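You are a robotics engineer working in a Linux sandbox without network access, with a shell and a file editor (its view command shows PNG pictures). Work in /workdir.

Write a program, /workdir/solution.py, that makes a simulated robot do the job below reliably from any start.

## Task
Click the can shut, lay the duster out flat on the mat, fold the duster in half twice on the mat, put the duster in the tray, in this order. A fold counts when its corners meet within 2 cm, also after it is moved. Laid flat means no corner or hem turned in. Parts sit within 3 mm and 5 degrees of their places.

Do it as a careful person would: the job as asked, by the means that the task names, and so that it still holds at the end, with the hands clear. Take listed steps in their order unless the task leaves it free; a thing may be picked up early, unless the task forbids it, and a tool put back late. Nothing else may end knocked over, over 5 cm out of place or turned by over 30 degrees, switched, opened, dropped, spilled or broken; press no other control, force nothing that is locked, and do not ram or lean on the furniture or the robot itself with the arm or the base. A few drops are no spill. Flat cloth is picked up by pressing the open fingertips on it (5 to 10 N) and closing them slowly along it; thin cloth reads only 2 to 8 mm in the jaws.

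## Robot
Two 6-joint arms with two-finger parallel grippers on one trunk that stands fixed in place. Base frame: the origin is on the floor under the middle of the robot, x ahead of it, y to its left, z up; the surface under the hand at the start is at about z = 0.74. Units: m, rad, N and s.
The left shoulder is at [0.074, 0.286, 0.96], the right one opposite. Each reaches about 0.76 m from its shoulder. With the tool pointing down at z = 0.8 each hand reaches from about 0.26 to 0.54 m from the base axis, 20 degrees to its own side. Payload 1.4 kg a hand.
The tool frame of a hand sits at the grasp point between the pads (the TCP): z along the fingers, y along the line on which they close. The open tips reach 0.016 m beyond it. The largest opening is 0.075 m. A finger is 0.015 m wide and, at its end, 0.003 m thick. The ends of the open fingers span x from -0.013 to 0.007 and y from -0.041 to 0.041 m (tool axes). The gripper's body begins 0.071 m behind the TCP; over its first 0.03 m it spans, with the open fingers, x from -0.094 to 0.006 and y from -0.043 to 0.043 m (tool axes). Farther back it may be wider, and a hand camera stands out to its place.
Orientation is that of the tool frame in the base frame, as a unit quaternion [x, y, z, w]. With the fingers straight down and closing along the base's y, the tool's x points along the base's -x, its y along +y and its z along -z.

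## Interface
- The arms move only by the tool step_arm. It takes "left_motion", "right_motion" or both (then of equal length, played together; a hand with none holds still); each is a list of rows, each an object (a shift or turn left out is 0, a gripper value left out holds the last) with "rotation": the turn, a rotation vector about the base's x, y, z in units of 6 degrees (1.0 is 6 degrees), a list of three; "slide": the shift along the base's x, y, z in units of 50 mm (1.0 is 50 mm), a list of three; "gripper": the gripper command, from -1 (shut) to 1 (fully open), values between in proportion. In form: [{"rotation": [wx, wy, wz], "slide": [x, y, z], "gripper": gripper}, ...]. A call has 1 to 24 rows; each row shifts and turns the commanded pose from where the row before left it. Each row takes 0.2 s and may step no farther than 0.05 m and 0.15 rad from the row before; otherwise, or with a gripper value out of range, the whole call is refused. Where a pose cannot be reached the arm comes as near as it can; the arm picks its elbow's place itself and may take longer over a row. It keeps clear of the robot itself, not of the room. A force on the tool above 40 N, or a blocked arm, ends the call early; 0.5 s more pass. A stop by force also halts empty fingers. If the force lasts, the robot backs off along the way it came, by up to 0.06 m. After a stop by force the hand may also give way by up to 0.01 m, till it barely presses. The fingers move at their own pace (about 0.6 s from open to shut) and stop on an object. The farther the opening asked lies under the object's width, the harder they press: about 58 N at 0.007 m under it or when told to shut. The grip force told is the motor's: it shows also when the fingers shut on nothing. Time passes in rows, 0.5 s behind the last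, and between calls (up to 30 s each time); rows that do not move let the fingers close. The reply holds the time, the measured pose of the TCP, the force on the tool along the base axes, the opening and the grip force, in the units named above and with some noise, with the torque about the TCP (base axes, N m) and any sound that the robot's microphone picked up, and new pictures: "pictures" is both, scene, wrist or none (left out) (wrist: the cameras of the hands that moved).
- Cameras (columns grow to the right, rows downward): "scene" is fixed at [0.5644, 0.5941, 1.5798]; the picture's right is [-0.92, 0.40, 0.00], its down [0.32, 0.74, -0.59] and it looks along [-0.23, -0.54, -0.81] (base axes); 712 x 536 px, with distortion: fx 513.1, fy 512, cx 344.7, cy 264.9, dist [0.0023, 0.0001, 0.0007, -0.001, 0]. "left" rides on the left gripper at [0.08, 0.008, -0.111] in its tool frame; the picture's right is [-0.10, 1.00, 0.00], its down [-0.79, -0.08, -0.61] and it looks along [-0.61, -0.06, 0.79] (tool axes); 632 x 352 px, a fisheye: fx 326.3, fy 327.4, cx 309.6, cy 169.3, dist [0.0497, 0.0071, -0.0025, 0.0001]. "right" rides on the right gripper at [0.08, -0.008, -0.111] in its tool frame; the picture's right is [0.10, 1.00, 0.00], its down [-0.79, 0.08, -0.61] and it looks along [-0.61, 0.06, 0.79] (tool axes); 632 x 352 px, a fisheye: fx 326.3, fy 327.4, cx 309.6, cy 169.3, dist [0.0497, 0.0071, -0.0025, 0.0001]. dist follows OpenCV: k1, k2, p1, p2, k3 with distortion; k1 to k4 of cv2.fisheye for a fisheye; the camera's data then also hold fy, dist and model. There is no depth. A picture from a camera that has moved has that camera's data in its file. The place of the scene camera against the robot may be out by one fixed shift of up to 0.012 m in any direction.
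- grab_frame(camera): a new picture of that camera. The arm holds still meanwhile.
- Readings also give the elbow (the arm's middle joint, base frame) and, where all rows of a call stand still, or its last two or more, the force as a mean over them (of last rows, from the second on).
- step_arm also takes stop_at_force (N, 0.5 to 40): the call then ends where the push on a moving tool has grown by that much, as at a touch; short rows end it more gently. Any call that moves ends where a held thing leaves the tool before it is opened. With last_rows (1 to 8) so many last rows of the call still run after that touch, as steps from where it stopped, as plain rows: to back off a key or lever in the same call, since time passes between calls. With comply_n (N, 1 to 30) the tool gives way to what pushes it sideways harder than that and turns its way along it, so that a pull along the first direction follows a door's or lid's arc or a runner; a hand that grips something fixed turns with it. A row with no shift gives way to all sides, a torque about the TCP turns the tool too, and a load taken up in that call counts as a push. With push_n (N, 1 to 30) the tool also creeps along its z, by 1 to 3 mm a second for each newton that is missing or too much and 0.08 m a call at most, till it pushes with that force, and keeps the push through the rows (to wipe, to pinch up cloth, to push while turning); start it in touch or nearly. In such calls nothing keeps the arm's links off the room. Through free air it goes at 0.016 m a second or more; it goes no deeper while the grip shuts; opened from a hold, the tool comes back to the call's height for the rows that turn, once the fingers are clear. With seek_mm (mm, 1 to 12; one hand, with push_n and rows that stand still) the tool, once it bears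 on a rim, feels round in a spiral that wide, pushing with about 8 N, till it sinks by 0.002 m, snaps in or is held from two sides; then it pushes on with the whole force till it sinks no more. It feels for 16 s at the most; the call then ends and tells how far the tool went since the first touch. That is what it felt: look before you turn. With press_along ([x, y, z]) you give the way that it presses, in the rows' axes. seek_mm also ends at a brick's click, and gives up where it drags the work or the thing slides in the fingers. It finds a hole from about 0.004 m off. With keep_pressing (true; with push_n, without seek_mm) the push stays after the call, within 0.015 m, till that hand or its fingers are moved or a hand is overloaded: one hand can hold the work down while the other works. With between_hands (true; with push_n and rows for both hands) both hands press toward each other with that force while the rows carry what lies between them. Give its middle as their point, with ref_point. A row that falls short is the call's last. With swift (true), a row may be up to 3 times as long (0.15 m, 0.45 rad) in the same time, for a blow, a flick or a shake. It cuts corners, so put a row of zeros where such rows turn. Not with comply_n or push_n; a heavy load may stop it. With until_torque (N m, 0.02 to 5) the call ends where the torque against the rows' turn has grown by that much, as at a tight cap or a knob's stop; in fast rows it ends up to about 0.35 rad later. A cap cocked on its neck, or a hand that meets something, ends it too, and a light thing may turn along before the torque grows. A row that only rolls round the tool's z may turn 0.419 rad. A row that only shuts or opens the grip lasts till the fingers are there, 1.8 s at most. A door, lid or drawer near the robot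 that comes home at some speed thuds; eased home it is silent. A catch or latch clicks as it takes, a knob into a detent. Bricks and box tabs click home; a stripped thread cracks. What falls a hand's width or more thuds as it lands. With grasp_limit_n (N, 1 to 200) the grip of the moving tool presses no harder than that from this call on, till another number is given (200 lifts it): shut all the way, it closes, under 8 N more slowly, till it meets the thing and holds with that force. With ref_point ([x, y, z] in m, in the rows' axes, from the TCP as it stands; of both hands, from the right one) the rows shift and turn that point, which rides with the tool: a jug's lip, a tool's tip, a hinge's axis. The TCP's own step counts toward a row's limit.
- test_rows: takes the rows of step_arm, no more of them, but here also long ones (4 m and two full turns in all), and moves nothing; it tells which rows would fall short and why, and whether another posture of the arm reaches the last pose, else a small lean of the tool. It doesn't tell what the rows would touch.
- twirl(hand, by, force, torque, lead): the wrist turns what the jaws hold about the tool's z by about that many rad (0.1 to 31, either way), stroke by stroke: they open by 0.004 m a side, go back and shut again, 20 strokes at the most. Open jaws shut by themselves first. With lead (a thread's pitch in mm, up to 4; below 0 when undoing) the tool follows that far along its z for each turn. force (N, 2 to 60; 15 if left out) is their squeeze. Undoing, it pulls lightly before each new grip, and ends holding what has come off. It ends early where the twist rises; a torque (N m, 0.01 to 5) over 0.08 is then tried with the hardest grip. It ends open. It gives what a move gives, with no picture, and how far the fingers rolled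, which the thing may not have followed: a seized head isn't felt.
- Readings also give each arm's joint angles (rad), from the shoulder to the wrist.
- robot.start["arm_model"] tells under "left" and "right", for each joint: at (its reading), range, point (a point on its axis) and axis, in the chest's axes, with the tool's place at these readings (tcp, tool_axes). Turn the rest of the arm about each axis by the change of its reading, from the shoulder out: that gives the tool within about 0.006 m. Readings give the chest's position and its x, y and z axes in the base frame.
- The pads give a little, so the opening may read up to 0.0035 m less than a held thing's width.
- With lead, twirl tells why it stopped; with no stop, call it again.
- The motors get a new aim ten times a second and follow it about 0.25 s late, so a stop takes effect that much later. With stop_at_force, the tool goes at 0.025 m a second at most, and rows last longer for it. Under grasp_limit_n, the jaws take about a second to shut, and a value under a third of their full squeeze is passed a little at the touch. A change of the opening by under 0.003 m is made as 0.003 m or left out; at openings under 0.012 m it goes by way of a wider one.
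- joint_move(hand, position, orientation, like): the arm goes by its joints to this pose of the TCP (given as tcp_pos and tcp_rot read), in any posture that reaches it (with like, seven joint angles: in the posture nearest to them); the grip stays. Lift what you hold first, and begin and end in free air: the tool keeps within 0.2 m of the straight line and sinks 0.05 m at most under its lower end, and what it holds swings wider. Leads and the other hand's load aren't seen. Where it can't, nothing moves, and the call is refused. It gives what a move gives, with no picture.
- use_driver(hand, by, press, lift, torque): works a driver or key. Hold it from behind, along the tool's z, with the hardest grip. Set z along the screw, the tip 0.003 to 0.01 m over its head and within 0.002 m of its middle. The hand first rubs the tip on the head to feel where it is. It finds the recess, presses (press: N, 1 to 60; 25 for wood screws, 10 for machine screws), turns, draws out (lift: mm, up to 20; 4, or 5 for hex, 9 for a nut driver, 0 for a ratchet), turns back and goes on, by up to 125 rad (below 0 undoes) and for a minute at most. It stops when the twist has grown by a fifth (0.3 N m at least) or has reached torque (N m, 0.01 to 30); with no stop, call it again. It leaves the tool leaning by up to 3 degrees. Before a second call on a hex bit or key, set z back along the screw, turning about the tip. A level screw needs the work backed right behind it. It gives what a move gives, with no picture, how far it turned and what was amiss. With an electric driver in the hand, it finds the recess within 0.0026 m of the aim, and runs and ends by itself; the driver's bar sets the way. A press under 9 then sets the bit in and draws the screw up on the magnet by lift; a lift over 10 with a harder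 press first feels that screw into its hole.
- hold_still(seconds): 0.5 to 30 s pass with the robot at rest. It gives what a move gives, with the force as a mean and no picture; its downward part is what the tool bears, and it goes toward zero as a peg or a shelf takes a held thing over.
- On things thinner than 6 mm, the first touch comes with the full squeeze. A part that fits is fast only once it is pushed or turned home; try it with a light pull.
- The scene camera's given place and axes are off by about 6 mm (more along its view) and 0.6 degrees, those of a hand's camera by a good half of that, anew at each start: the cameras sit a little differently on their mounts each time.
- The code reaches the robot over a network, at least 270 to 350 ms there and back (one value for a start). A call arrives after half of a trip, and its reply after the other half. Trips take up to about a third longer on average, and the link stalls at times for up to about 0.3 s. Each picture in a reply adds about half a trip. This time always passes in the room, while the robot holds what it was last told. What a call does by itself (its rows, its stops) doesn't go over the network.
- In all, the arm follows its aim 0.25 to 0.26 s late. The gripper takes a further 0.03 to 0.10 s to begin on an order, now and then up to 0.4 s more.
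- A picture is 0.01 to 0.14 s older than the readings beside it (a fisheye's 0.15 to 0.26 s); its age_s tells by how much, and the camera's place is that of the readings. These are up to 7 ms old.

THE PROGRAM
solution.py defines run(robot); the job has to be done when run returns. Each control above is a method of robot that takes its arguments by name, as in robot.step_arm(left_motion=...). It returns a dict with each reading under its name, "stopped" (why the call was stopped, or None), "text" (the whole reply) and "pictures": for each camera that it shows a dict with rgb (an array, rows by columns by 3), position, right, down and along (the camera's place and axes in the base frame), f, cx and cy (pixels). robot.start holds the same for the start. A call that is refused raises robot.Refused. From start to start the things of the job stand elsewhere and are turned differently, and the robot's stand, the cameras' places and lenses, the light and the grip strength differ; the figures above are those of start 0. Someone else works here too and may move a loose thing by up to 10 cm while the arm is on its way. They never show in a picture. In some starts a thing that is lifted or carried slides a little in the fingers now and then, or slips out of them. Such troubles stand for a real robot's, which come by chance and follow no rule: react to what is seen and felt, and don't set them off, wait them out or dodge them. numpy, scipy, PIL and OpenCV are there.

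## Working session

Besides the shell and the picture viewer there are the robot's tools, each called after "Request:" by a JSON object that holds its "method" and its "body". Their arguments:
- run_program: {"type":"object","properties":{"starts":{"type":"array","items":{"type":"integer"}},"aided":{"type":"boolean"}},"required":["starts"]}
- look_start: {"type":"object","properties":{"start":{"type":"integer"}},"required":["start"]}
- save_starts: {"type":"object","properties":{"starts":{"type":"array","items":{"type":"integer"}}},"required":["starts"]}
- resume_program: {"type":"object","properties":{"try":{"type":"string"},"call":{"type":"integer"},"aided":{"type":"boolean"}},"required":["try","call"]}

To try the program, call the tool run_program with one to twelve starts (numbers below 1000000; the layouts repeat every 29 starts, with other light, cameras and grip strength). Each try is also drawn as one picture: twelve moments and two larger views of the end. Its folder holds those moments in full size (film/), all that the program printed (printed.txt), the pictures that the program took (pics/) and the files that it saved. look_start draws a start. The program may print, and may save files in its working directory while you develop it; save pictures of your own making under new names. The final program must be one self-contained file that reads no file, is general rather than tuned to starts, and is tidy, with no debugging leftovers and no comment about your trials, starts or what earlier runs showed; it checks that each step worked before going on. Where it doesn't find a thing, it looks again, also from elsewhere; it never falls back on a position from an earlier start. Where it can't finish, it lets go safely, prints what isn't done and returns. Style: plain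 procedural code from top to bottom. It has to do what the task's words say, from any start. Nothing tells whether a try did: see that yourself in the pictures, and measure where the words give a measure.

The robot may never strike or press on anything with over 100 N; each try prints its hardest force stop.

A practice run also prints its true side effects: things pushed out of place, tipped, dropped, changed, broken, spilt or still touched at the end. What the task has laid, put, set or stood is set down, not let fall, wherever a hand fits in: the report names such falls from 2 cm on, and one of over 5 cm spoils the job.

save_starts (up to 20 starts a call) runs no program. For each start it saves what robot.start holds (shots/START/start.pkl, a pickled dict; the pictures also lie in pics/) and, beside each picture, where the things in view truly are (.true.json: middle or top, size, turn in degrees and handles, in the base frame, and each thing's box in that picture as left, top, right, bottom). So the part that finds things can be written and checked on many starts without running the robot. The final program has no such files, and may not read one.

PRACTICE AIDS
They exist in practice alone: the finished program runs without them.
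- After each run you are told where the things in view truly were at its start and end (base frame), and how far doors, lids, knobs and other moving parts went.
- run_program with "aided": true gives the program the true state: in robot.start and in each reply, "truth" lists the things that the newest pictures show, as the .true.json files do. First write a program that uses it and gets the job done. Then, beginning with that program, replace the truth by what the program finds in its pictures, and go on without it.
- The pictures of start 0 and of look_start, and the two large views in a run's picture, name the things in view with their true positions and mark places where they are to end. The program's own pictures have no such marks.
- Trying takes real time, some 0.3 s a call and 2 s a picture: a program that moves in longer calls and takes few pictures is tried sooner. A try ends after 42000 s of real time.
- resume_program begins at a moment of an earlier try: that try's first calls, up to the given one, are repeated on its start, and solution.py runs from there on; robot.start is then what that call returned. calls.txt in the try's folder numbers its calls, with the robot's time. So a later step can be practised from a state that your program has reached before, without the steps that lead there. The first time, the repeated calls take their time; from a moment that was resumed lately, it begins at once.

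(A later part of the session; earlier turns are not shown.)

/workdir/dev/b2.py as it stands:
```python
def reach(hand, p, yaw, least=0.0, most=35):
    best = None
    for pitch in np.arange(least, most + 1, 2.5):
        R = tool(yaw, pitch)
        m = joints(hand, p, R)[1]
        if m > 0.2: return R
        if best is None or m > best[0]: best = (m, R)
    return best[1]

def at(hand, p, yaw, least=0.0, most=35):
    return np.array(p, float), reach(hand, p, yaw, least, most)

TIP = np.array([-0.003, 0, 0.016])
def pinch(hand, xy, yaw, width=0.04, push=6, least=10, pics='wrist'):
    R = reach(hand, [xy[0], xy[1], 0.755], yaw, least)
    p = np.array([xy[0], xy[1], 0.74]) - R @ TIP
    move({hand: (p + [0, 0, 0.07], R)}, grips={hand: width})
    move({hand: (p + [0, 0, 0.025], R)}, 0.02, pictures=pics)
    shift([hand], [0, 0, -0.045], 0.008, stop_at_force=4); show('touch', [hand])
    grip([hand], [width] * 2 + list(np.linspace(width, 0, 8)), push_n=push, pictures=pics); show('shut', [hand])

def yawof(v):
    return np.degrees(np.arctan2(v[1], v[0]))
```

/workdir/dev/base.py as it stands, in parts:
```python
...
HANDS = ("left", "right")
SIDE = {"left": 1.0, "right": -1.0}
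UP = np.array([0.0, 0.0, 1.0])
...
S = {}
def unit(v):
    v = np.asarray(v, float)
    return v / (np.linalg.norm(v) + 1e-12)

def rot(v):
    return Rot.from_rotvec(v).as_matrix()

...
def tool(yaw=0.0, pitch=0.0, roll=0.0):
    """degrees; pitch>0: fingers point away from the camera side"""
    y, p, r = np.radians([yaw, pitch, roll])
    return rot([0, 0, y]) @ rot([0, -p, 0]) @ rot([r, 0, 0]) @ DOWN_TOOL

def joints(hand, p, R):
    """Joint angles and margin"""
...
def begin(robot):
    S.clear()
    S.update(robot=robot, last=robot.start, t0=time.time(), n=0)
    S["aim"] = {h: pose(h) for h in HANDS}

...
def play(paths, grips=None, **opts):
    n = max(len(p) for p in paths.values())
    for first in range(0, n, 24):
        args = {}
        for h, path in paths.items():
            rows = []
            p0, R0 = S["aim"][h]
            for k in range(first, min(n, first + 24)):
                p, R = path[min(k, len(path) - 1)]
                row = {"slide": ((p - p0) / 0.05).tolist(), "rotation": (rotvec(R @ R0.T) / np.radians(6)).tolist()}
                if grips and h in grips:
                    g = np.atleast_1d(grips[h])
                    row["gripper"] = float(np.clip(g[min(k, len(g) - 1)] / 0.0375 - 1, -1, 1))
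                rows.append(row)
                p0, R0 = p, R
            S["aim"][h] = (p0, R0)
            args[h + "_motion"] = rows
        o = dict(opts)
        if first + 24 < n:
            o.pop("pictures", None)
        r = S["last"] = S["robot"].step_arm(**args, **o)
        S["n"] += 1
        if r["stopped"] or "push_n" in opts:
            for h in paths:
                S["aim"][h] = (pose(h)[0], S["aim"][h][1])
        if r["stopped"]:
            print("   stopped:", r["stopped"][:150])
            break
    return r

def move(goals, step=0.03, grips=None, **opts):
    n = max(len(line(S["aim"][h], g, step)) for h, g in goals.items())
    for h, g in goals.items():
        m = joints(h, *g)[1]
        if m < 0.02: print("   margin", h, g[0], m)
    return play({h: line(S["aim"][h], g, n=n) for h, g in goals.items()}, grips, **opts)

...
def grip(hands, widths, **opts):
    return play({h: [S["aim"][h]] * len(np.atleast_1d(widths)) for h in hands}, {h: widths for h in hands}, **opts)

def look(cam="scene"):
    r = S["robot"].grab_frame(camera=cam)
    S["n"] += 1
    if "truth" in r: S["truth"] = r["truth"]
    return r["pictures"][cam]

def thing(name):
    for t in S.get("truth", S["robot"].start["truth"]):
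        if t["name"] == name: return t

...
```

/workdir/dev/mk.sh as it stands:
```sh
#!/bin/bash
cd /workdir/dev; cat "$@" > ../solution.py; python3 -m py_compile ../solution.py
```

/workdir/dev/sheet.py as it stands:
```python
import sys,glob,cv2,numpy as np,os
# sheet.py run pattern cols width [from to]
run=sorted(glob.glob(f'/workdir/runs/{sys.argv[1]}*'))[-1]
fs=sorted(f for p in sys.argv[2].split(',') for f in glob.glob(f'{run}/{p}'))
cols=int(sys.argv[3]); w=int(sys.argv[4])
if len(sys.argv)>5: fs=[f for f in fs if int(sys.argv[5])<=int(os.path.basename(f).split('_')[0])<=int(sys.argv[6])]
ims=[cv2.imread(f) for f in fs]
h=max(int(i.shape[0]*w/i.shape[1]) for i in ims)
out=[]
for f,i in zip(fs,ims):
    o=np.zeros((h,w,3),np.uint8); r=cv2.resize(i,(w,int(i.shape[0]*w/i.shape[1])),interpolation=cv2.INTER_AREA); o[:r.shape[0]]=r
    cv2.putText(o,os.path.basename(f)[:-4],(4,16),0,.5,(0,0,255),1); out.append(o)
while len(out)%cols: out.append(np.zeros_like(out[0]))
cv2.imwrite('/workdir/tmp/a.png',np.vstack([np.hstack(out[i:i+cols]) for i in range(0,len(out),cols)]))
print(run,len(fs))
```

Request:
{"method": "resume_program", "body": {"try": "006_start0", "call": 32, "aided": true}}

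```text
start 0: the program ran to its end; ended at 183 s after 60 calls; force stops 0; side effects: buffing cloth is still touched; picture: runs/007_start0/film.png
truly, at the start (base frame, m): wax can middle [0.321, -0.156, 0.759], turned -100.0 degrees; wax can lid middle [0.328, -0.326, 0.746], turned 99.0 degrees; duster middle [0.478, -0.141, 0.76], its own corners [[0.409, -0.117, 0.741], [0.409, -0.22, 0.752], [0.515, -0.112, 0.741], [0.473, -0.033, 0.742]], 24% lying open; mat top [0.41, 0.055, 0.74], turned -90.0 degrees; tray top [0.426, 0.296, 0.744], turned -91.0 degrees; crayon middle [0.321, -0.411, 0.748], turned -20.0 degrees; tray middle [0.426, 0.296, 0.755], turned -91.0 degrees
truly, at the end (base frame, m): wax can middle [0.321, -0.156, 0.759], turned -100.0 degrees; wax can lid middle [0.328, -0.326, 0.746], turned 99.0 degrees; duster middle [0.476, -0.03, 0.759], its own corners [[0.329, -0.104, 0.745], [0.495, -0.158, 0.839], [0.415, -0.005, 0.741], [0.423, 0.152, 0.741]], 56% lying open; mat top [0.41, 0.055, 0.74], turned -90.0 degrees; tray top [0.426, 0.296, 0.744], turned -91.0 degrees; crayon middle [0.321, -0.411, 0.748], turned -20.0 degrees; tray middle [0.426, 0.296, 0.755], turned -91.0 degrees
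[1] cloth  [[0.322, -0.07, 0.75], [0.495, -0.158, 0.839], [0.41, 0.009, 0.741], [0.468, 0.179, 0.741]] 0.57 0.849 [0.214, 0.211, 0.18, 0.289, 0.119, 0.352]
   stopped: stopped in row 5 (left hand): the force on the tool changed by as much as was asked; the commanded pose now lies on the row's line, as far along as th
TRIAL -20 0.04 10 10 8 z 0.7584 [-2.5, 1.4, 4.8] open 0.0 0.0
[11] cloth  [[0.325, -0.07, 0.746], [0.495, -0.158, 0.839], [0.411, 0.008, 0.741], [0.468, 0.179, 0.741]] 0.56 0.849 [0.213, 0.21, 0.18, 0.287, 0.116, 0.352]
   stopped: stopped in row 4 (left hand): the force on the tool changed by as much as was asked; the commanded pose now lies on the row's line, as far along as th
TRIAL -20 0.06 6 10 8 z 0.7594 [-2.5, 1.7, 3.9] open 0.0 0.0
[21] cloth  [[0.325, -0.08, 0.745], [0.495, -0.158, 0.839], [0.412, 0.001, 0.741], [0.443, 0.165, 0.741]] 0.56 0.849 [0.209, 0.204, 0.167, 0.272, 0.119, 0.342]
   stopped: stopped in row 3 (left hand): the force on the tool changed by as much as was asked; the commanded pose now lies on the row's line, as far along as th
TRIAL -20 0.06 6 0 8 z 0.76 [0.8, 0.4, 4.1] open 0.0015 0.0011
[31] cloth  [[0.325, -0.084, 0.746], [0.495, -0.158, 0.839], [0.414, -0.001, 0.741], [0.429, 0.158, 0.741]] 0.56 0.849 [0.207, 0.202, 0.16, 0.263, 0.122, 0.337]
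   stopped: stopped in row 3 (left hand): the force on the tool changed by as much as was asked; the commanded pose now lies on the row's line, as far along as th
TRIAL -20 0.075 8 25 10 z 0.7603 [-4.4, 3.4, 4.3] open 0.0019 0.0019
[41] cloth  [[0.325, -0.085, 0.743], [0.495, -0.158, 0.839], [0.414, -0.004, 0.741], [0.425, 0.154, 0.741]] 0.56 0.849 [0.208, 0.2, 0.158, 0.259, 0.12, 0.334]
   stopped: stopped in row 3 (left hand): the force on the tool changed by as much as was asked; the commanded pose now lies on the row's line, as far along as th
TRIAL -20 0.04 6 25 8 z 0.7596 [-2.5, 1.9, 4.5] open 0.0 0.0
[51] cloth  [[0.325, -0.085, 0.743], [0.495, -0.158, 0.839], [0.414, -0.004, 0.741], [0.425, 0.154, 0.741]] 0.56 0.849 [0.208, 0.2, 0.158, 0.259, 0.12, 0.334]
   stopped: stopped in row 4 (left hand): the force on the tool changed by as much as was asked; the commanded pose now lies on the row's line, as far along as th
TRIAL -20 0.06 10 10 1 z 0.7601 [-3.1, 2.3, 4.8] open 0.0019 0.0019
```

```bash
cd /workdir/dev; sed -i 's/^ims=.*/ims=[cv2.imread(f) for f in fs]\nif os.environ.get("CROP"):\n    x0,y0,x1,y1=map(int,os.environ["CROP"].split(",")); ims=[i[y0:y1,x0:x1] for i in ims]/; s/interpolation=cv2.INTER_AREA/interpolation=cv2.INTER_AREA if w<i.shape[1] else cv2.INTER_CUBIC/' sheet.py; sed -i 's/print("   stopped:", r\["stopped"\]\[:150\])/if "as much as was asked" not in r["stopped"]: print("   stopped:", r["stopped"][:250])/' base.py; CROP=190,50,430,230 python3 sheet.py 007 'pics/*left.png' 6 300 47 200
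```

```text
/workdir/runs/007_start0 18
```

View /workdir/tmp/a.png

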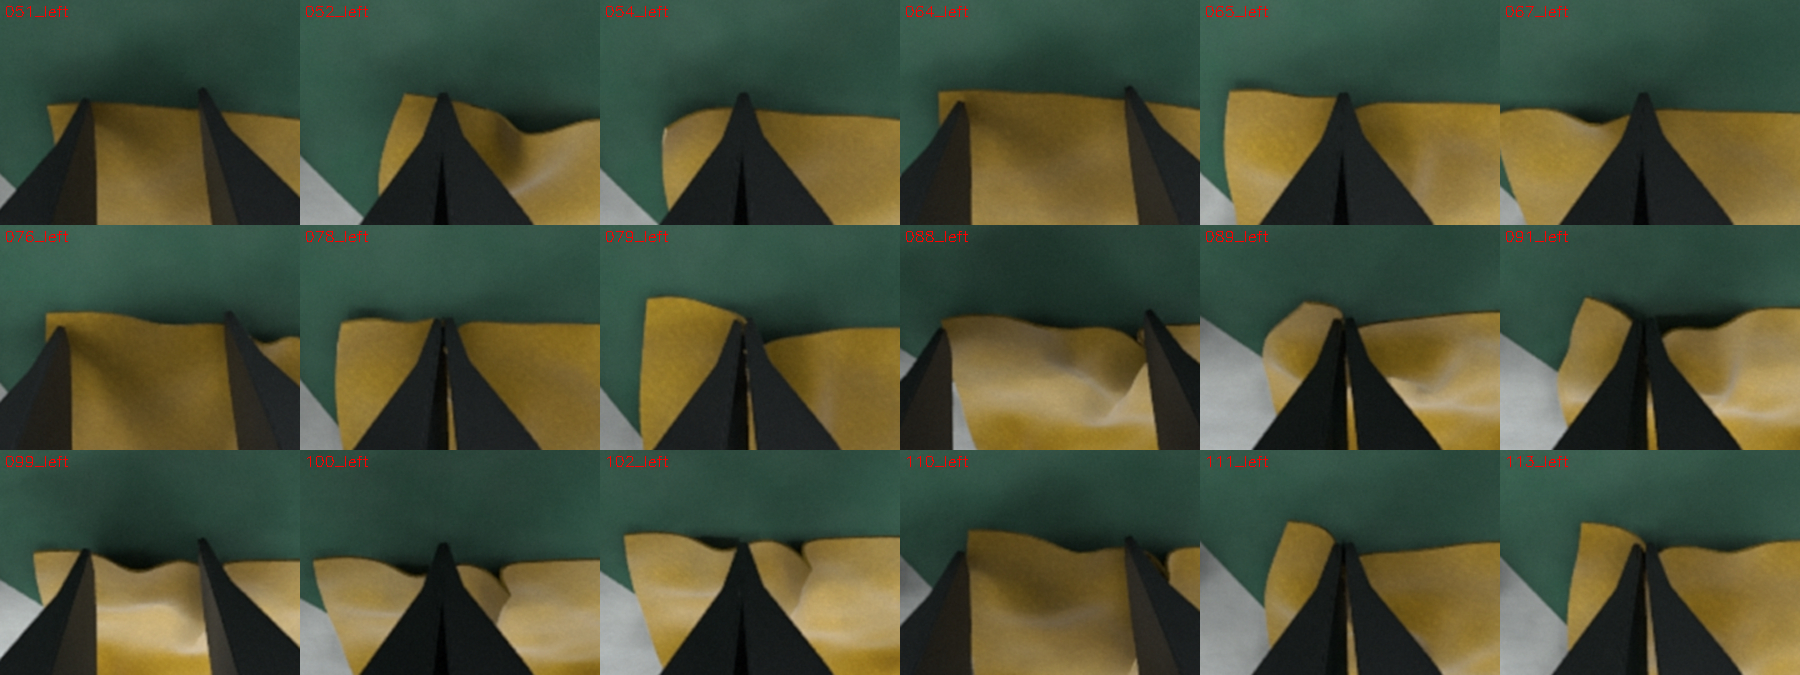

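```bash
cd /workdir/dev; cat > e5.py <<'E'
import pickle
def run(robot):
    begin(robot)
    m=np.array(thing('mat')['top'])
    rng=np.random.default_rng(1)
    out=[]
    move({'right': at('right',[0.25,-0.35,0.97],0),'left':at('left',[0.25,0.38,0.97],0)})
    out.append(('scene',look(),None))
    for h in HANDS:
        n=0
        while n<16:
            p=np.array([m[0]+rng.uniform(-.2,.1),m[1]+rng.uniform(-.16,.12),rng.uniform(.84,1.02)])
            yaw=-SIDE[h]*rng.uniform(-20,70); R=tool(yaw,rng.uniform(-10,30))
            if joints(h,p,R)[1]<0.15: continue
            if np.linalg.norm((p+0.18*np.array([np.cos(np.radians(yaw)),np.sin(np.radians(yaw)),0])-m)[:2])>0.2: continue
            n+=1
            move({h:(p,R)},0.045); r=grip([h],[0.075]*2,pictures='wrist')
            out.append((h,r['pictures'][h],{k:v for k,v in r.items() if k!='pictures'}))
        move({h:at(h,[0.25,0.36*SIDE[h],0.97],0)},0.045)
    pickle.dump((out,robot.start['truth']),open('cal.pkl','wb'))
    print('wall',time.time()-S['t0'])
E
./mk.sh base.py b2.py e5.py
```

```text
(no output)
```

Request:
{"method": "run_program", "body": {"starts": [0,3,5], "aided": true}}

```text
start 0: the program ran to its end; ended at 120 s after 68 calls; force stops 0; side effects: none; picture: runs/008_start0/film.png
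truly, at the start (base frame, m): wax can middle [0.321, -0.156, 0.759], turned -100.0 degrees; wax can lid middle [0.328, -0.326, 0.746], turned 99.0 degrees; duster middle [0.478, -0.141, 0.76], its own corners [[0.409, -0.117, 0.741], [0.409, -0.22, 0.752], [0.515, -0.112, 0.741], [0.473, -0.033, 0.742]], 24% lying open; mat top [0.41, 0.055, 0.74], turned -90.0 degrees; tray top [0.426, 0.296, 0.744], turned -91.0 degrees; crayon middle [0.321, -0.411, 0.748], turned -20.0 degrees; tray middle [0.426, 0.296, 0.755], turned -91.0 degrees
truly, at the end (base frame, m): wax can middle [0.321, -0.156, 0.759], turned -100.0 degrees; wax can lid middle [0.328, -0.326, 0.746], turned 99.0 degrees; duster middle [0.478, -0.141, 0.76], its own corners [[0.409, -0.117, 0.741], [0.409, -0.22, 0.752], [0.515, -0.112, 0.741], [0.473, -0.033, 0.742]], 24% lying open; mat top [0.41, 0.055, 0.74], turned -90.0 degrees; tray top [0.426, 0.296, 0.744], turned -91.0 degrees; crayon middle [0.321, -0.411, 0.748], turned -20.0 degrees; tray middle [0.426, 0.296, 0.755], turned -91.0 degrees; blue shorts middle [0.425, -0.675, 0.766], its own corners (two of the hem, then the upper outer ends) [[0.453, -0.598, 0.741], [0.461, -0.775, 0.741], [0.42, -0.664, 0.761], [0.45, -0.655, 0.768]], the middle of its top edge [0.465, -0.604, 0.765], 21% lying open
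wall 99.16955542564392

start 3: the program ran to its end; ended at 118 s after 68 calls; force stops 0; side effects: none; picture: runs/008_start3/film.png
truly, at the start (base frame, m): wax can middle [0.362, -0.187, 0.759], turned 17.0 degrees; wax can lid middle [0.356, -0.28, 0.746], turned -136.0 degrees; duster middle [0.559, -0.236, 0.758], its own corners [[0.5, -0.213, 0.741], [0.478, -0.297, 0.766], [0.6, -0.203, 0.744], [0.575, -0.129, 0.743]], 25% lying open; mat top [0.46, 0.005, 0.74], turned -90.0 degrees; tray top [0.404, 0.27, 0.744], turned -84.0 degrees; crayon middle [0.371, -0.461, 0.748], turned -20.0 degrees; tray middle [0.404, 0.27, 0.755], turned -84.0 degrees
truly, at the end (base frame, m): wax can middle [0.362, -0.187, 0.759], turned 17.0 degrees; wax can lid middle [0.356, -0.28, 0.746], turned -136.0 degrees; duster middle [0.559, -0.236, 0.758], its own corners [[0.5, -0.213, 0.741], [0.478, -0.297, 0.766], [0.6, -0.203, 0.744], [0.575, -0.129, 0.743]], 25% lying open; mat top [0.46, 0.005, 0.74], turned -90.0 degrees; tray top [0.404, 0.27, 0.744], turned -84.0 degrees; crayon middle [0.371, -0.461, 0.748], turned -20.0 degrees; tray middle [0.404, 0.27, 0.755], turned -84.0 degrees
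wall 98.3145318031311

start 5: the program ran to its end; ended at 114 s after 68 calls; force stops 0; side effects: none; picture: runs/008_start5/film.png
truly, at the start (base frame, m): wax can middle [0.385, -0.018, 0.759], turned 49.0 degrees; wax can lid middle [0.328, -0.136, 0.746], turned 102.0 degrees; duster middle [0.566, -0.032, 0.761], its own corners [[0.52, 0.029, 0.741], [0.477, -0.042, 0.762], [0.624, -0.02, 0.742], [0.635, 0.037, 0.754]], 22% lying open; mat top [0.46, 0.205, 0.74], turned -90.0 degrees; tray top [0.529, 0.399, 0.744], turned -69.0 degrees; crayon middle [0.371, -0.261, 0.748], turned -20.0 degrees; tray middle [0.529, 0.399, 0.755], turned -69.0 degrees
truly, at the end (base frame, m): wax can middle [0.385, -0.018, 0.759], turned 49.0 degrees; wax can lid middle [0.328, -0.136, 0.746], turned 102.0 degrees; duster middle [0.566, -0.032, 0.761], its own corners [[0.52, 0.029, 0.741], [0.477, -0.042, 0.762], [0.624, -0.02, 0.742], [0.635, 0.037, 0.754]], 22% lying open; mat top [0.46, 0.205, 0.74], turned -90.0 degrees; tray top [0.529, 0.399, 0.744], turned -69.0 degrees; crayon middle [0.371, -0.261, 0.748], turned -20.0 degrees; blue shorts middle [0.475, -0.525, 0.766], its own corners (two of the hem, then the upper outer ends) [[0.503, -0.448, 0.741], [0.511, -0.625, 0.741], [0.47, -0.514, 0.761], [0.5, -0.505, 0.768]], the middle of its top edge [0.515, -0.454, 0.765], 21% lying open; tray middle [0.529, 0.399, 0.755], turned -69.0 degrees
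wall 95.08023071289062
```

```bash
ls /workdir/runs
```

```text
003_start0
004_start0
005_start0
006_start0
007_start0
008_start0
008_start3
008_start5
```

```bash
cd /workdir/dev; cat > vis0.py <<'E'
def rays(cam, uv):
    """Unit rays in the camera's own axes (right, down, along) through pixels."""
    K = np.array([[cam["f"], 0, cam["cx"]], [0, cam.get("fy", cam["f"]), cam["cy"]], [0, 0, 1.0]])
    uv = np.asarray(uv, float).reshape(-1, 1, 2)
    dist = np.asarray(cam.get("dist", np.zeros(5)), float)
    if cam.get("model") == "fisheye":
        m = (uv[:, 0] - K[:2, 2]) / [K[0, 0], K[1, 1]]
        bent = np.linalg.norm(m, axis=1) + 1e-9
        angle = bent.copy()
        for _ in range(6):
            angle = bent / np.polyval(np.r_[dist[3::-1], 1], angle ** 2)
        return np.c_[m * (np.sin(angle) / bent)[:, None], np.cos(angle)]
    d = np.c_[cv2.undistortPoints(uv, K, dist)[:, 0], np.ones(len(uv))]
    return d / np.linalg.norm(d, axis=1, keepdims=True)

def axes_of(cam):
    u, _, vt = np.linalg.svd(np.array([cam["right"], cam["down"], cam["along"]], float).T)
    return u @ vt

def colours(rgb):
    x = cv2.GaussianBlur(rgb.astype(np.float32), (0, 0), 0.8) + 4
    top, low = x.max(2), x.min(2)
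    pale = (low > 0.75 * top) & (top > np.percentile(top, 60)) & (top < 250)
    if pale.sum() > 2000:
        white = np.median(x[pale], axis=0)
        x = x * (white.mean() / white)
    r, g, b = np.log(x).transpose(2, 0, 1)
    return r, g, b

def mat_edge(cam):
    r, g, b = colours(cam["rgb"])
    green = ((g - r > 0.3) & (g - b > 0.12)).astype(np.uint8)
    green = cv2.morphologyEx(green, cv2.MORPH_OPEN, np.ones((5, 5), np.uint8))
    n, lab, st, _ = cv2.connectedComponentsWithStats(green)
    green = np.isin(lab, [i for i in range(1, n) if st[i, 4] > 0.2*st[1:,4].max()]).astype(np.uint8)
    cs, _ = cv2.findContours(green, cv2.RETR_LIST, cv2.CHAIN_APPROX_NONE)
    if not cs: return np.zeros((0, 2))
    p = np.vstack(cs)[::3, 0].astype(np.float32)
    soft = cv2.GaussianBlur(green.astype(np.float32), (0, 0), 2.5)
    def at_(img, q): return cv2.remap(img, q[..., 0].astype(np.float32).reshape(len(q), -1), q[..., 1].astype(np.float32).reshape(len(q), -1), cv2.INTER_LINEAR, borderMode=cv2.BORDER_REPLICATE)
    nrm = -np.c_[at_(cv2.Sobel(soft, -1, 1, 0), p), at_(cv2.Sobel(soft, -1, 0, 1), p)]
    nrm /= np.linalg.norm(nrm, axis=1, keepdims=True) + 1e-9
    t = np.arange(-3, 5.1, 0.5)
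    q = p[:, None] + nrm[:, None] * t[:, None]
    R, G, B = (at_(c, q) for c in (r, g, b))
    h, w = green.shape
    ok = (np.abs(R - G)[:, -1] < 0.1) & (np.abs(B - G)[:, -1] < 0.12) & (R[:, -1] - R[:, 0] > 0.8) & (p.min(1) > 5) & (p[:, 0] < w - 6) & (p[:, 1] < h - 6)
    v = np.exp(R * 2.2)
    share = np.clip((v[:, -1:] - v) / (v[:, -1:] - v[:, :1] + 1e-6), 0, 1)
    s = t[0] - 0.25 + 0.5 * share.sum(1)
    return (p + nrm * s[:, None])[ok]
E
cat > ../tmp/cal.py <<'E'
import pickle,sys
exec(open('/workdir/dev/base.py').read()); exec(open('/workdir/dev/vis0.py').read())
from scipy.optimize import least_squares
def rectdist(xy,m,half):
    d=np.abs(xy-m)-half
    return np.max(d,axis=1)
def hit(p,d,z=0.74):
    return (p+d*((z-p[2])/np.minimum(d[:,2],-0.05))[:,None])[:,:2]
D={}
for s in (0,3,5):
    out,truth=pickle.load(open(f'/workdir/runs/008_start{s}/cal.pkl','rb'))
    m=np.array([t for t in truth if t['name']=='mat'][0]['top'][:2]); half=np.array([.19,.174])
    D[s]=(m,[])
    for h,cam,r in out:
        e=mat_edge(cam); ry=rays(cam,e); A=axes_of(cam); c=np.array(cam['position'])
        tcp=np.array(r[h+'_tcp_pos']) if r else c
        def res(x):
            E=rot(x[:3]); p=tcp+x[3:]+E@(c-tcp); d=ry@(E@A).T
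            xy=hit(p,d); rng=np.linalg.norm(np.c_[xy,np.full(len(xy),.74)]-p,axis=1)
            return np.r_[rectdist(xy,m,half)/rng*cam['f']*np.sqrt((p[2]-.74)/rng),x[:3]/0.1,x[3:]/0.02]
        x=np.zeros(6)
        for fs in (20,3,0.7): x=least_squares(res,x,loss='cauchy',f_scale=fs).x
        rr=res(x)[:-6]; good=np.abs(rr)<1.5
        xy=hit(tcp+x[3:]+rot(x[:3])@(c-tcp),ry@(rot(x[:3])@A).T)[good]; q=(xy-m)/half; side=np.where(np.abs(q[:,0])>np.abs(q[:,1]),np.where(q[:,0]>0,0,1),np.where(q[:,1]>0,2,3))
        D[s][1].append((h,cam,r,ry[good]))
        if s!=5: print(s,h[0],tcp.round(2),'rot',np.degrees(x[:3]).round(1),'pos',(x[3:]*1000).round(0),np.bincount(side,minlength=4),'%.2f'%np.sqrt(np.mean(rr[good]**2)),(~good).sum())
pickle.dump(D,open('/workdir/tmp/caldata.pkl','wb'))
E
python3 ../tmp/cal.py
```

```text
0 s [0.56 0.59 1.58] rot [-0.4 -0.4  0.1] pos [ -6.  -3. -17.] [49 34 18 22] 0.10 0
0 l [0.36 0.16 0.87] rot [ 0.1 -0.8  4. ] pos [0. 0. 0.] [30 74  4  9] 0.13 0
0 l [0.34 0.13 0.91] rot [ 0.6 -1.5  3.8] pos [ 3. -1. -2.] [15 36  0 30] 0.13 0
0 l [0.43 0.05 0.89] rot [-2.9  0.4  1.1] pos [ 1. -1.  3.] [93  0  0  1] 0.19 1
0 l [0.41 0.13 0.95] rot [-1.2 -0.1  3.6] pos [-0.  2.  2.] [83  0  4  1] 0.11 0
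0 l [0.36 0.04 0.98] rot [-0.8 -0.5  3.6] pos [0. 0. 0.] [72  0  3  0] 0.15 0
0 l [0.41 0.12 0.88] rot [ 0.3 -1.1  3.8] pos [ 0. -1. -0.] [47 47  7 33] 0.14 0
0 l [0.24 0.13 1.  ] rot [-0.2 -0.5  4. ] pos [ 3.  1. -1.] [36 43  2 23] 0.13 0
0 l [0.25 0.03 1.  ] rot [-0.6 -0.6  3.8] pos [ 1.  4. -1.] [45  0  2 32] 0.11 0
0 l [0.22 0.08 1.01] rot [-0.8  0.3  3.7] pos [ 3.  3. -2.] [53 14  1 31] 0.14 0
0 l [0.23 0.12 0.87] rot [ 0.1 -0.9  3.6] pos [ 4.  1. -0.] [ 20 116  33  28] 0.12 0
0 l [0.31 0.05 0.88] rot [ 0.2 -1.2  4. ] pos [ 2.  0. -1.] [60 59  1 29] 0.13 0
0 l [0.25 0.   0.91] rot [ 0.1 -0.7  3.9] pos [ 3.  2. -3.] [36 28  0 40] 0.08 0
0 l [0.38 0.13 0.97] rot [-0.2 -0.4  3.8] pos [2. 2. 0.] [49  0  0 16] 0.10 0
0 l [ 0.32 -0.07  0.88] rot [ 0.4 -1.   3.7] pos [ 1.  3. -2.] [33  0  9 39] 0.09 0
0 l [0.31 0.05 1.02] rot [-0.8  0.2  3.5] pos [-0.  2. -2.] [55  0  0 37] 0.11 0
0 l [0.23 0.03 0.88] rot [-0.3 -0.8  3.9] pos [ 4.  3. -0.] [51 56 23 46] 0.14 0
0 r [0.3  0.01 1.01] rot [-2.4  1.2  0.6] pos [-1. -1. -1.] [63  0  1  0] 0.13 0
0 r [ 0.36 -0.1   0.93] rot [-1.2 -0.5  1.1] pos [ -3.  -5. -12.] [ 3 74  6 41] 0.17 0
0 r [ 0.35 -0.    0.93] rot [-1.3 -0.   1.2] pos [-1. -4. -9.] [51  0  8 25] 0.13 0
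0 r [0.38 0.   0.98] rot [-2.  -0.   0.8] pos [ -2.  -3. -14.] [67  2 25  0] 0.11 0
0 r [ 0.39 -0.1   0.88] rot [-1.5  0.3  1.1] pos [-1. -4. -9.] [43 50 24  3] 0.18 0
0 r [0.27 0.04 0.92] rot [-2.2 -0.7  1.2] pos [  4.  -6. -15.] [49 36 27  0] 0.10 0
0 r [ 0.24 -0.    0.86] rot [-1.2 -0.4  1.4] pos [ 2. -7. -9.] [ 0 72 10 41] 0.12 0
0 r [ 0.29 -0.02  0.86] rot [-1.9  0.   1.2] pos [  2.  -7. -10.] [32 62 18 13] 0.15 0
0 r [ 0.32 -0.1   0.86] rot [-1.3  1.3  1.3] pos [-1. -2. -3.] [26  0  2 41] 0.12 0
0 r [0.25 0.   0.9 ] rot [-2.  -0.7  0.9] pos [  4.  -5. -12.] [35 49 10  0] 0.08 0
0 r [ 0.26 -0.1   0.85] rot [-1.8 -0.1  1.2] pos [ 4. -7. -9.] [21 43 10 57] 0.12 0
0 r [0.29 0.05 0.95] rot [-1.6  0.2  1.3] pos [  3.  -8. -10.] [47 21 20  9] 0.15 0
0 r [0.23 0.07 0.86] rot [-1.8 -0.7  1. ] pos [  2.  -5. -10.] [  0 143  33  35] 0.09 0
0 r [0.26 0.06 0.86] rot [-1.9 -0.   0.9] pos [  1.  -7. -11.] [53 56 30 49] 0.12 0
0 r [0.36 0.03 0.92] rot [-2.3  1.6  0.6] pos [ 1.  0. -6.] [62  0  2  2] 0.13 0
0 r [ 0.46 -0.09  0.98] rot [-1.7  0.3  0.8] pos [ -2.  -1. -13.] [46 25 24  0] 0.08 0
3 s [ 0.76 -0.3   1.62] rot [-0.4 -0.   0.4] pos [ -8.  -0. -12.] [54 50 19 29] 0.10 0
3 l [0.41 0.11 0.87] rot [ 1.5  1.9 -2.5] pos [  2.   2. -10.] [35 78 25 30] 0.11 0
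3 l [ 0.48 -0.    0.9 ] rot [ 3.5  2.1 -2.5] pos [  6.   8. -13.] [99  0 25 19] 0.09 0
3 l [0.46 0.08 0.95] rot [ 2.8  2.2 -2.5] pos [  4.   3. -13.] [84  0 22 27] 0.10 0
3 l [ 0.41 -0.01  0.98] rot [ 3.4  1.9 -2.8] pos [  5.   6. -13.] [78  0 19 20] 0.10 0
3 l [0.29 0.08 0.99] rot [ 2.5  1.5 -2.5] pos [  6.   5. -13.] [35 43 12 38] 0.17 6
3 l [ 0.3  -0.02  1.  ] rot [ 3.1  1.5 -2.7] pos [ 10.   9. -13.] [50  6 15 39] 0.13 8
3 l [0.27 0.03 1.  ] rot [ 3.4  0.6 -2.7] pos [  7.   3. -17.] [53 24  2 44] 0.18 8
3 l [0.28 0.07 0.88] rot [ 2.3  1.8 -2.9] pos [ 7.  5. -9.] [ 23 105   9  15] 0.10 17
3 l [ 0.37 -0.    0.88] rot [ 2.4  1.3 -2.4] pos [  5.   5. -12.] [63 62  0 43] 0.10 12
3 l [ 0.3  -0.05  0.91] rot [ 2.9  1.5 -2.8] pos [  9.   9. -13.] [41 35 18 45] 0.13 12
3 l [0.35 0.01 1.01] rot [ 3.3  0.9 -2.4] pos [  3.   2. -17.] [50 15  0 52] 0.15 7
3 l [ 0.28 -0.02  0.89] rot [ 3.1  1.6 -2.7] pos [ 11.  11. -12.] [57 68 10 46] 0.13 23
3 l [0.37 0.12 0.94] rot [ 2.   2.  -2.8] pos [  3.   1. -12.] [43 47 15 24] 0.17 0
3 l [ 0.35 -0.04  1.01] rot [ 4.   1.4 -2.7] pos [  8.   9. -14.] [69  0 16 18] 0.11 0
3 l [0.35 0.12 0.89] rot [ 2.   1.7 -2.7] pos [  3.   0. -12.] [36 65 13 32] 0.12 0
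3 l [0.29 0.11 0.94] rot [ 2.2  1.5 -2.7] pos [  6.   3. -13.] [30 58 10 30] 0.18 4
3 r [ 0.44 -0.15  0.88] rot [-1.7 -1.8  0.1] pos [-4. -2. -0.] [44 51 10 28] 0.16 0
3 r [ 0.32 -0.01  0.92] rot [-1.3 -2.5 -0.2] pos [-1. -4. -5.] [48 30 27  0] 0.08 0
3 r [ 0.29 -0.05  0.86] rot [-0.7 -3.   0.8] pos [-2. -2. -1.] [14 68 12 38] 0.18 17
3 r [ 0.34 -0.07  0.85] rot [-1.3 -2.4  0.3] pos [-2. -4. -1.] [41 59 25 27] 0.19 0
3 r [ 0.37 -0.15  0.85] rot [-1.6 -2.3  0.7] pos [-5.  3.  0.] [35  0 16 35] 0.12 5
3 r [ 0.3  -0.05  0.89] rot [-1.3 -2.   0.3] pos [ 2. -4.  3.] [39 50  6 15] 0.07 0
3 r [ 0.31 -0.15  0.85] rot [-1.6 -2.   0.2] pos [ 1. -5.  1.] [30 45  8 60] 0.11 4
3 r [ 0.34 -0.    0.95] rot [-0.9 -2.3  0.6] pos [-0. -3. -1.] [53 15 19 24] 0.18 0
3 r [0.28 0.02 0.86] rot [ 26.9 -63.4  28.4] pos [  17. -115.  -80.] [  0 138  10  29] 0.23 19
3 r [0.31 0.01 0.86] rot [-1.3 -2.9  0.3] pos [-3.  1. -3.] [52 39  8 48] 0.14 26
3 r [ 0.42 -0.02  0.93] rot [-1.3 -2.4  0.1] pos [-6.  3. -2.] [80  0 17 19] 0.15 0
3 r [ 0.51 -0.14  0.99] rot [-1.8 -1.5 -0.2] pos [-6.  1. -4.] [41 22 25  0] 0.09 0
3 r [ 0.46 -0.11  0.93] rot [-1.  -1.6  0.5] pos [-2. -2. -2.] [59  0 19  6] 0.13 0
3 r [0.37 0.04 0.88] rot [-1.1 -2.9  0.6] pos [-8.  1. -1.] [58  0 18 34] 0.12 0
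3 r [ 0.39 -0.12  1.01] rot [-1.4 -1.9 -0.1] pos [-3. -1. -5.] [52 17 22  0] 0.09 0
3 r [ 0.32 -0.07  0.94] rot [-1.3 -2.6  0.5] pos [-2.  0. -2.] [48 38  8 32] 0.15 1/workdir/dev/../tmp/cal.py:20: RuntimeWarning: invalid value encountered in sqrt
  return np.r_[rectdist(xy,m,half)/rng*cam['f']*np.sqrt((p[2]-.74)/rng),x[:3]/0.1,x[3:]/0.02]
```

```bash
cd /workdir; cat > tmp/cal2.py <<'E'
import pickle,sys
exec(open('/workdir/dev/base.py').read()); exec(open('/workdir/dev/vis0.py').read())
from scipy.optimize import least_squares
D=pickle.load(open('/workdir/tmp/caldata.pkl','rb'))
half=np.array([.19,.174])
def chain(hand,p,R):
    az,q1,q3,q4,side,roll=joints(hand,p,R)[0]
    Z=rot([0,0,az]); base=np.array([0.06,0.3*SIDE[hand],0.96])
    y=Z[:,1]; p1=base+0.02*Z[:,0]; p3=p1+Z@[0.264*np.sin(q1),0,0.264*np.cos(q1)]
    P=Z@rot([0,q1+q3+q4-np.pi,0]); w=p-0.044*R[:,0]-0.1663*R[:,2]; p4=w+0.074*P[:,2]
    return np.array([base,p1,p3,p4,w,w]),np.array([UP,y,y,y,P[:,0],R[:,2]])
def basis(hand,p,R,model):
    pts,ax=chain(hand,p,R)
    J=np.c_[ax,np.cross(ax,p-pts)]
    cols=[(j,0.035) for j in J]
    if 'base' in model:
        cols+=[(np.r_[e,np.cross(e,p-pts[0])],0.01) for e in np.eye(3)[:2]]+[(np.r_[0,0,0,e],0.005) for e in np.eye(3)]
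    if 'tool' in model:
        cols+=[(np.r_[e,0,0,0],0.01) for e in R.T]+[(np.r_[0,0,0,e],0.004) for e in R.T]
    if 'sag' in model:
        com=p-0.04*R[:,0]-0.13*R[:,2]
        for i in (1,2,3,4):
            tq=ax[i]@np.cross(com-pts[i],-UP)
            cols.append((J[i]*tq,0.1))
    if 'len' in model:
        cols+=[(np.r_[0,0,0,unit(pts[i+1]-pts[i])],0.003) for i in (1,2,3)]
    return np.array([c*s for c,s in cols]).T
def resid(m,cam,tcp,ry,e):
    E=rot(e[:3]); p=tcp+e[3:]+E@(np.array(cam['position'])-tcp); d=ry@(E@axes_of(cam)).T
    t=(0.74-p[2])/np.minimum(d[:,2],-0.05); xy=(p+d*t[:,None])[:,:2]
    return np.max(np.abs(xy-m)-half,axis=1)/t*326*np.sqrt(abs(p[2]-.74)/np.abs(t))
for model in ['joint','tool','tool base','tool sag','tool base sag len']:
  for s,(m,obs) in D.items():
    for h in HANDS:
        o=[(cam,np.array(r[h+'_tcp_pos']),ry[::2],basis(h,np.array(r[h+'_tcp_pos']),Rot.from_quat(r[h+'_tcp_rot']).as_matrix(),model)) for hh,cam,r,ry in obs if hh==h]
        f=lambda x:np.r_[np.concatenate([resid(m,c,t,ry,B@x) for c,t,ry,B in o]),x*3]
        x=np.zeros(o[0][3].shape[1])
        for fs in (10,2): x=least_squares(f,x,loss='cauchy',f_scale=fs).x
        per=np.array([np.median(np.abs(resid(m,c,t,ry,B@x))) for c,t,ry,B in o])
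        print(model,s,h,'px %.2f %.2f'%(np.median(per),np.sort(per)[-2]),np.round(x,1) if model in('tool','tool base sag len') else '')
E
python3 tmp/cal2.py
```

```text
joint 0 left px 1.59 2.94 
joint 0 right px 1.41 3.65 
joint 3 left px 1.21 3.99 
joint 3 right px 1.40 2.85 
joint 5 left px 0.51 1.36 
joint 5 right px 0.68 1.93 
tool 0 left px 0.57 1.35 [ 0.2  0.6 -0.  -0.4  0.3 -1.8  0.3 -0.  -0.1 -0.2  1.2 -2.3]
tool 0 right px 1.04 1.96 [-0.2  2.1 -0.8 -0.  -0.5 -0.7 -0.8 -1.  -0.1  1.  -0.2 -3.4]
tool 3 left px 1.11 2.13 [-0.1  0.8 -0.3  0.9  0.6  1.4  3.1  2.3  0.1 -2.4  2.6 -0.2]
tool 3 right px 0.52 1.55 [ 0.4  1.1 -0.9 -0.1 -1.3  0.1 -0.1 -1.  -0.   1.8  0.8 -2.5]
tool 5 left px 0.37 0.81 [ 0.2  0.4  0.1 -0.6 -0.6  0.2  0.6 -0.   0.1 -0.1 -0.1 -0.2]
tool 5 right px 0.59 1.37 [-0.1  0.8 -0.5 -0.2 -0.3 -0.2 -0.4  0.8 -0.1 -0.7  0.7 -0.6]
tool base 0 left px 0.47 0.70 
tool base 0 right px 0.59 1.14 
tool base 3 left px 0.71 0.93 
tool base 3 right px 0.46 0.83 
tool base 5 left px 0.45 0.99 
tool base 5 right px 0.48 0.73 
tool sag 0 left px 0.57 1.05 
tool sag 0 right px 0.62 1.43 
tool sag 3 left px 0.86 1.47 
tool sag 3 right px 0.49 1.97 
tool sag 5 left px 0.40 0.76 
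tool sag 5 right px 0.64 0.97 
tool base sag len 0 left px 0.29 0.91 [ 0.  -0.1  0.7 -0.5  0.  -1.9 -0.3 -1.3  1.4 -0.5 -0.8 -0.6 -0.4 -0.1 -0.2  0.4 -1.6  0.3 -0.3  1.1 -0.  -1.1 -1.3 -0.4]
tool base sag len 0 right px 0.35 0.77 [-0.  -0.1  0.6  0.2 -0.1 -0.5 -0.3 -0.9  2.1  0.6 -0.2  0.4 -0.3 -0.1  1.   0.6 -1.8  0.5 -0.6  2.   0.5 -4.1  0.1  0.2]
tool base sag len 3 left px 0.34 0.70 [-0.1 -0.1  1.   0.8 -0.1  1.2  0.1 -1.2  4.1 -0.9  0.   0.3  0.4  0.1 -0.6 -0.5  2.3  0.2 -0.6  2.9 -0.  -0.9 -2.2 -0.5]
tool base sag len 3 right px 0.39 0.83 [ 0.4  0.2  0.2 -0.5 -1.1  0.1  0.4 -1.9  1.   0.8 -1.6  0.1 -0.5 -0.   1.2  0.5 -3.3  0.2  0.   0.2  0.2 -1.7 -0.8  0.5]
tool base sag len 5 left px 0.30 0.59 [ 0.2 -0.2  0.5 -0.6 -0.7  0.2  0.1 -1.2  0.9 -0.2 -0.8  0.3 -0.1  0.1 -0.3 -0.7  0.   0.2  0.1  0.2 -0.1 -0.8 -0.5 -0. ]
tool base sag len 5 right px 0.55 0.79 [ 0.2  0.7 -0.3 -0.1 -0.1  0.1 -0.5 -0.   1.7 -0.  -1.2  0.6 -0.1  0.  -0.9  0.8 -1.3 -0.2  0.1  0.3  0.1 -0.2 -0.3 -0.1]
```

```bash
cd /workdir; cat > tmp/tips.py <<'E'
import pickle,sys
exec(open('/workdir/dev/base.py').read()); exec(open('/workdir/dev/vis0.py').read())
ims=[];res={h:[] for h in HANDS}
for s in range(40):
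    d=pickle.load(open(f'/workdir/shots/{s}/start.pkl','rb'))
    for h in HANDS:
        cam=d['pictures'][h]; p=np.array(d[h+'_tcp_pos']); R=Rot.from_quat(d[h+'_tcp_rot']).as_matrix()
        A=axes_of(cam)
        if s in(0,1,2,5): print(h,R.T@(cam['position']-p),(R.T@A).T.round(3).tolist(),cam['f'],cam['cx'],cam['cy'])
        if s<6: ims.append(cv2.resize(cam['rgb'][100:200,195:425,::-1],None,fx=2.5,fy=2.5,interpolation=cv2.INTER_CUBIC))
cv2.imwrite('/workdir/tmp/a.png',np.vstack([np.hstack(ims[i:i+3]) for i in range(0,12,3)]))
E
python3 tmp/tips.py
```

```text
left [ 0.08   0.008 -0.111] [[-0.097, 0.995, -0.0], [-0.788, -0.077, -0.611], [-0.608, -0.059, 0.791]] 326.3 309.6 169.3
right [ 0.08  -0.008 -0.112] [[0.097, 0.995, -0.0], [-0.787, 0.076, -0.612], [-0.609, 0.059, 0.791]] 326.3 309.6 169.3
left [ 0.08   0.007 -0.111] [[-0.1, 0.995, 0.001], [-0.787, -0.078, -0.613], [-0.609, -0.062, 0.79]] 326.3 309.6 169.3
right [ 0.081 -0.008 -0.112] [[0.095, 0.995, 0.001], [-0.788, 0.076, -0.612], [-0.609, 0.057, 0.791]] 326.3 309.6 169.3
left [ 0.08   0.008 -0.111] [[-0.097, 0.995, 0.0], [-0.786, -0.076, -0.614], [-0.611, -0.06, 0.789]] 326.3 309.6 169.3
right [ 0.08  -0.008 -0.112] [[0.097, 0.995, -0.001], [-0.787, 0.076, -0.613], [-0.61, 0.06, 0.79]] 326.3 309.6 169.3
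left [ 0.08   0.008 -0.112] [[-0.096, 0.995, 0.0], [-0.786, -0.076, -0.613], [-0.61, -0.059, 0.79]] 326.3 309.6 169.3
right [ 0.08  -0.008 -0.113] [[0.099, 0.995, -0.001], [-0.786, 0.078, -0.613], [-0.61, 0.062, 0.79]] 326.3 309.6 169.3
```

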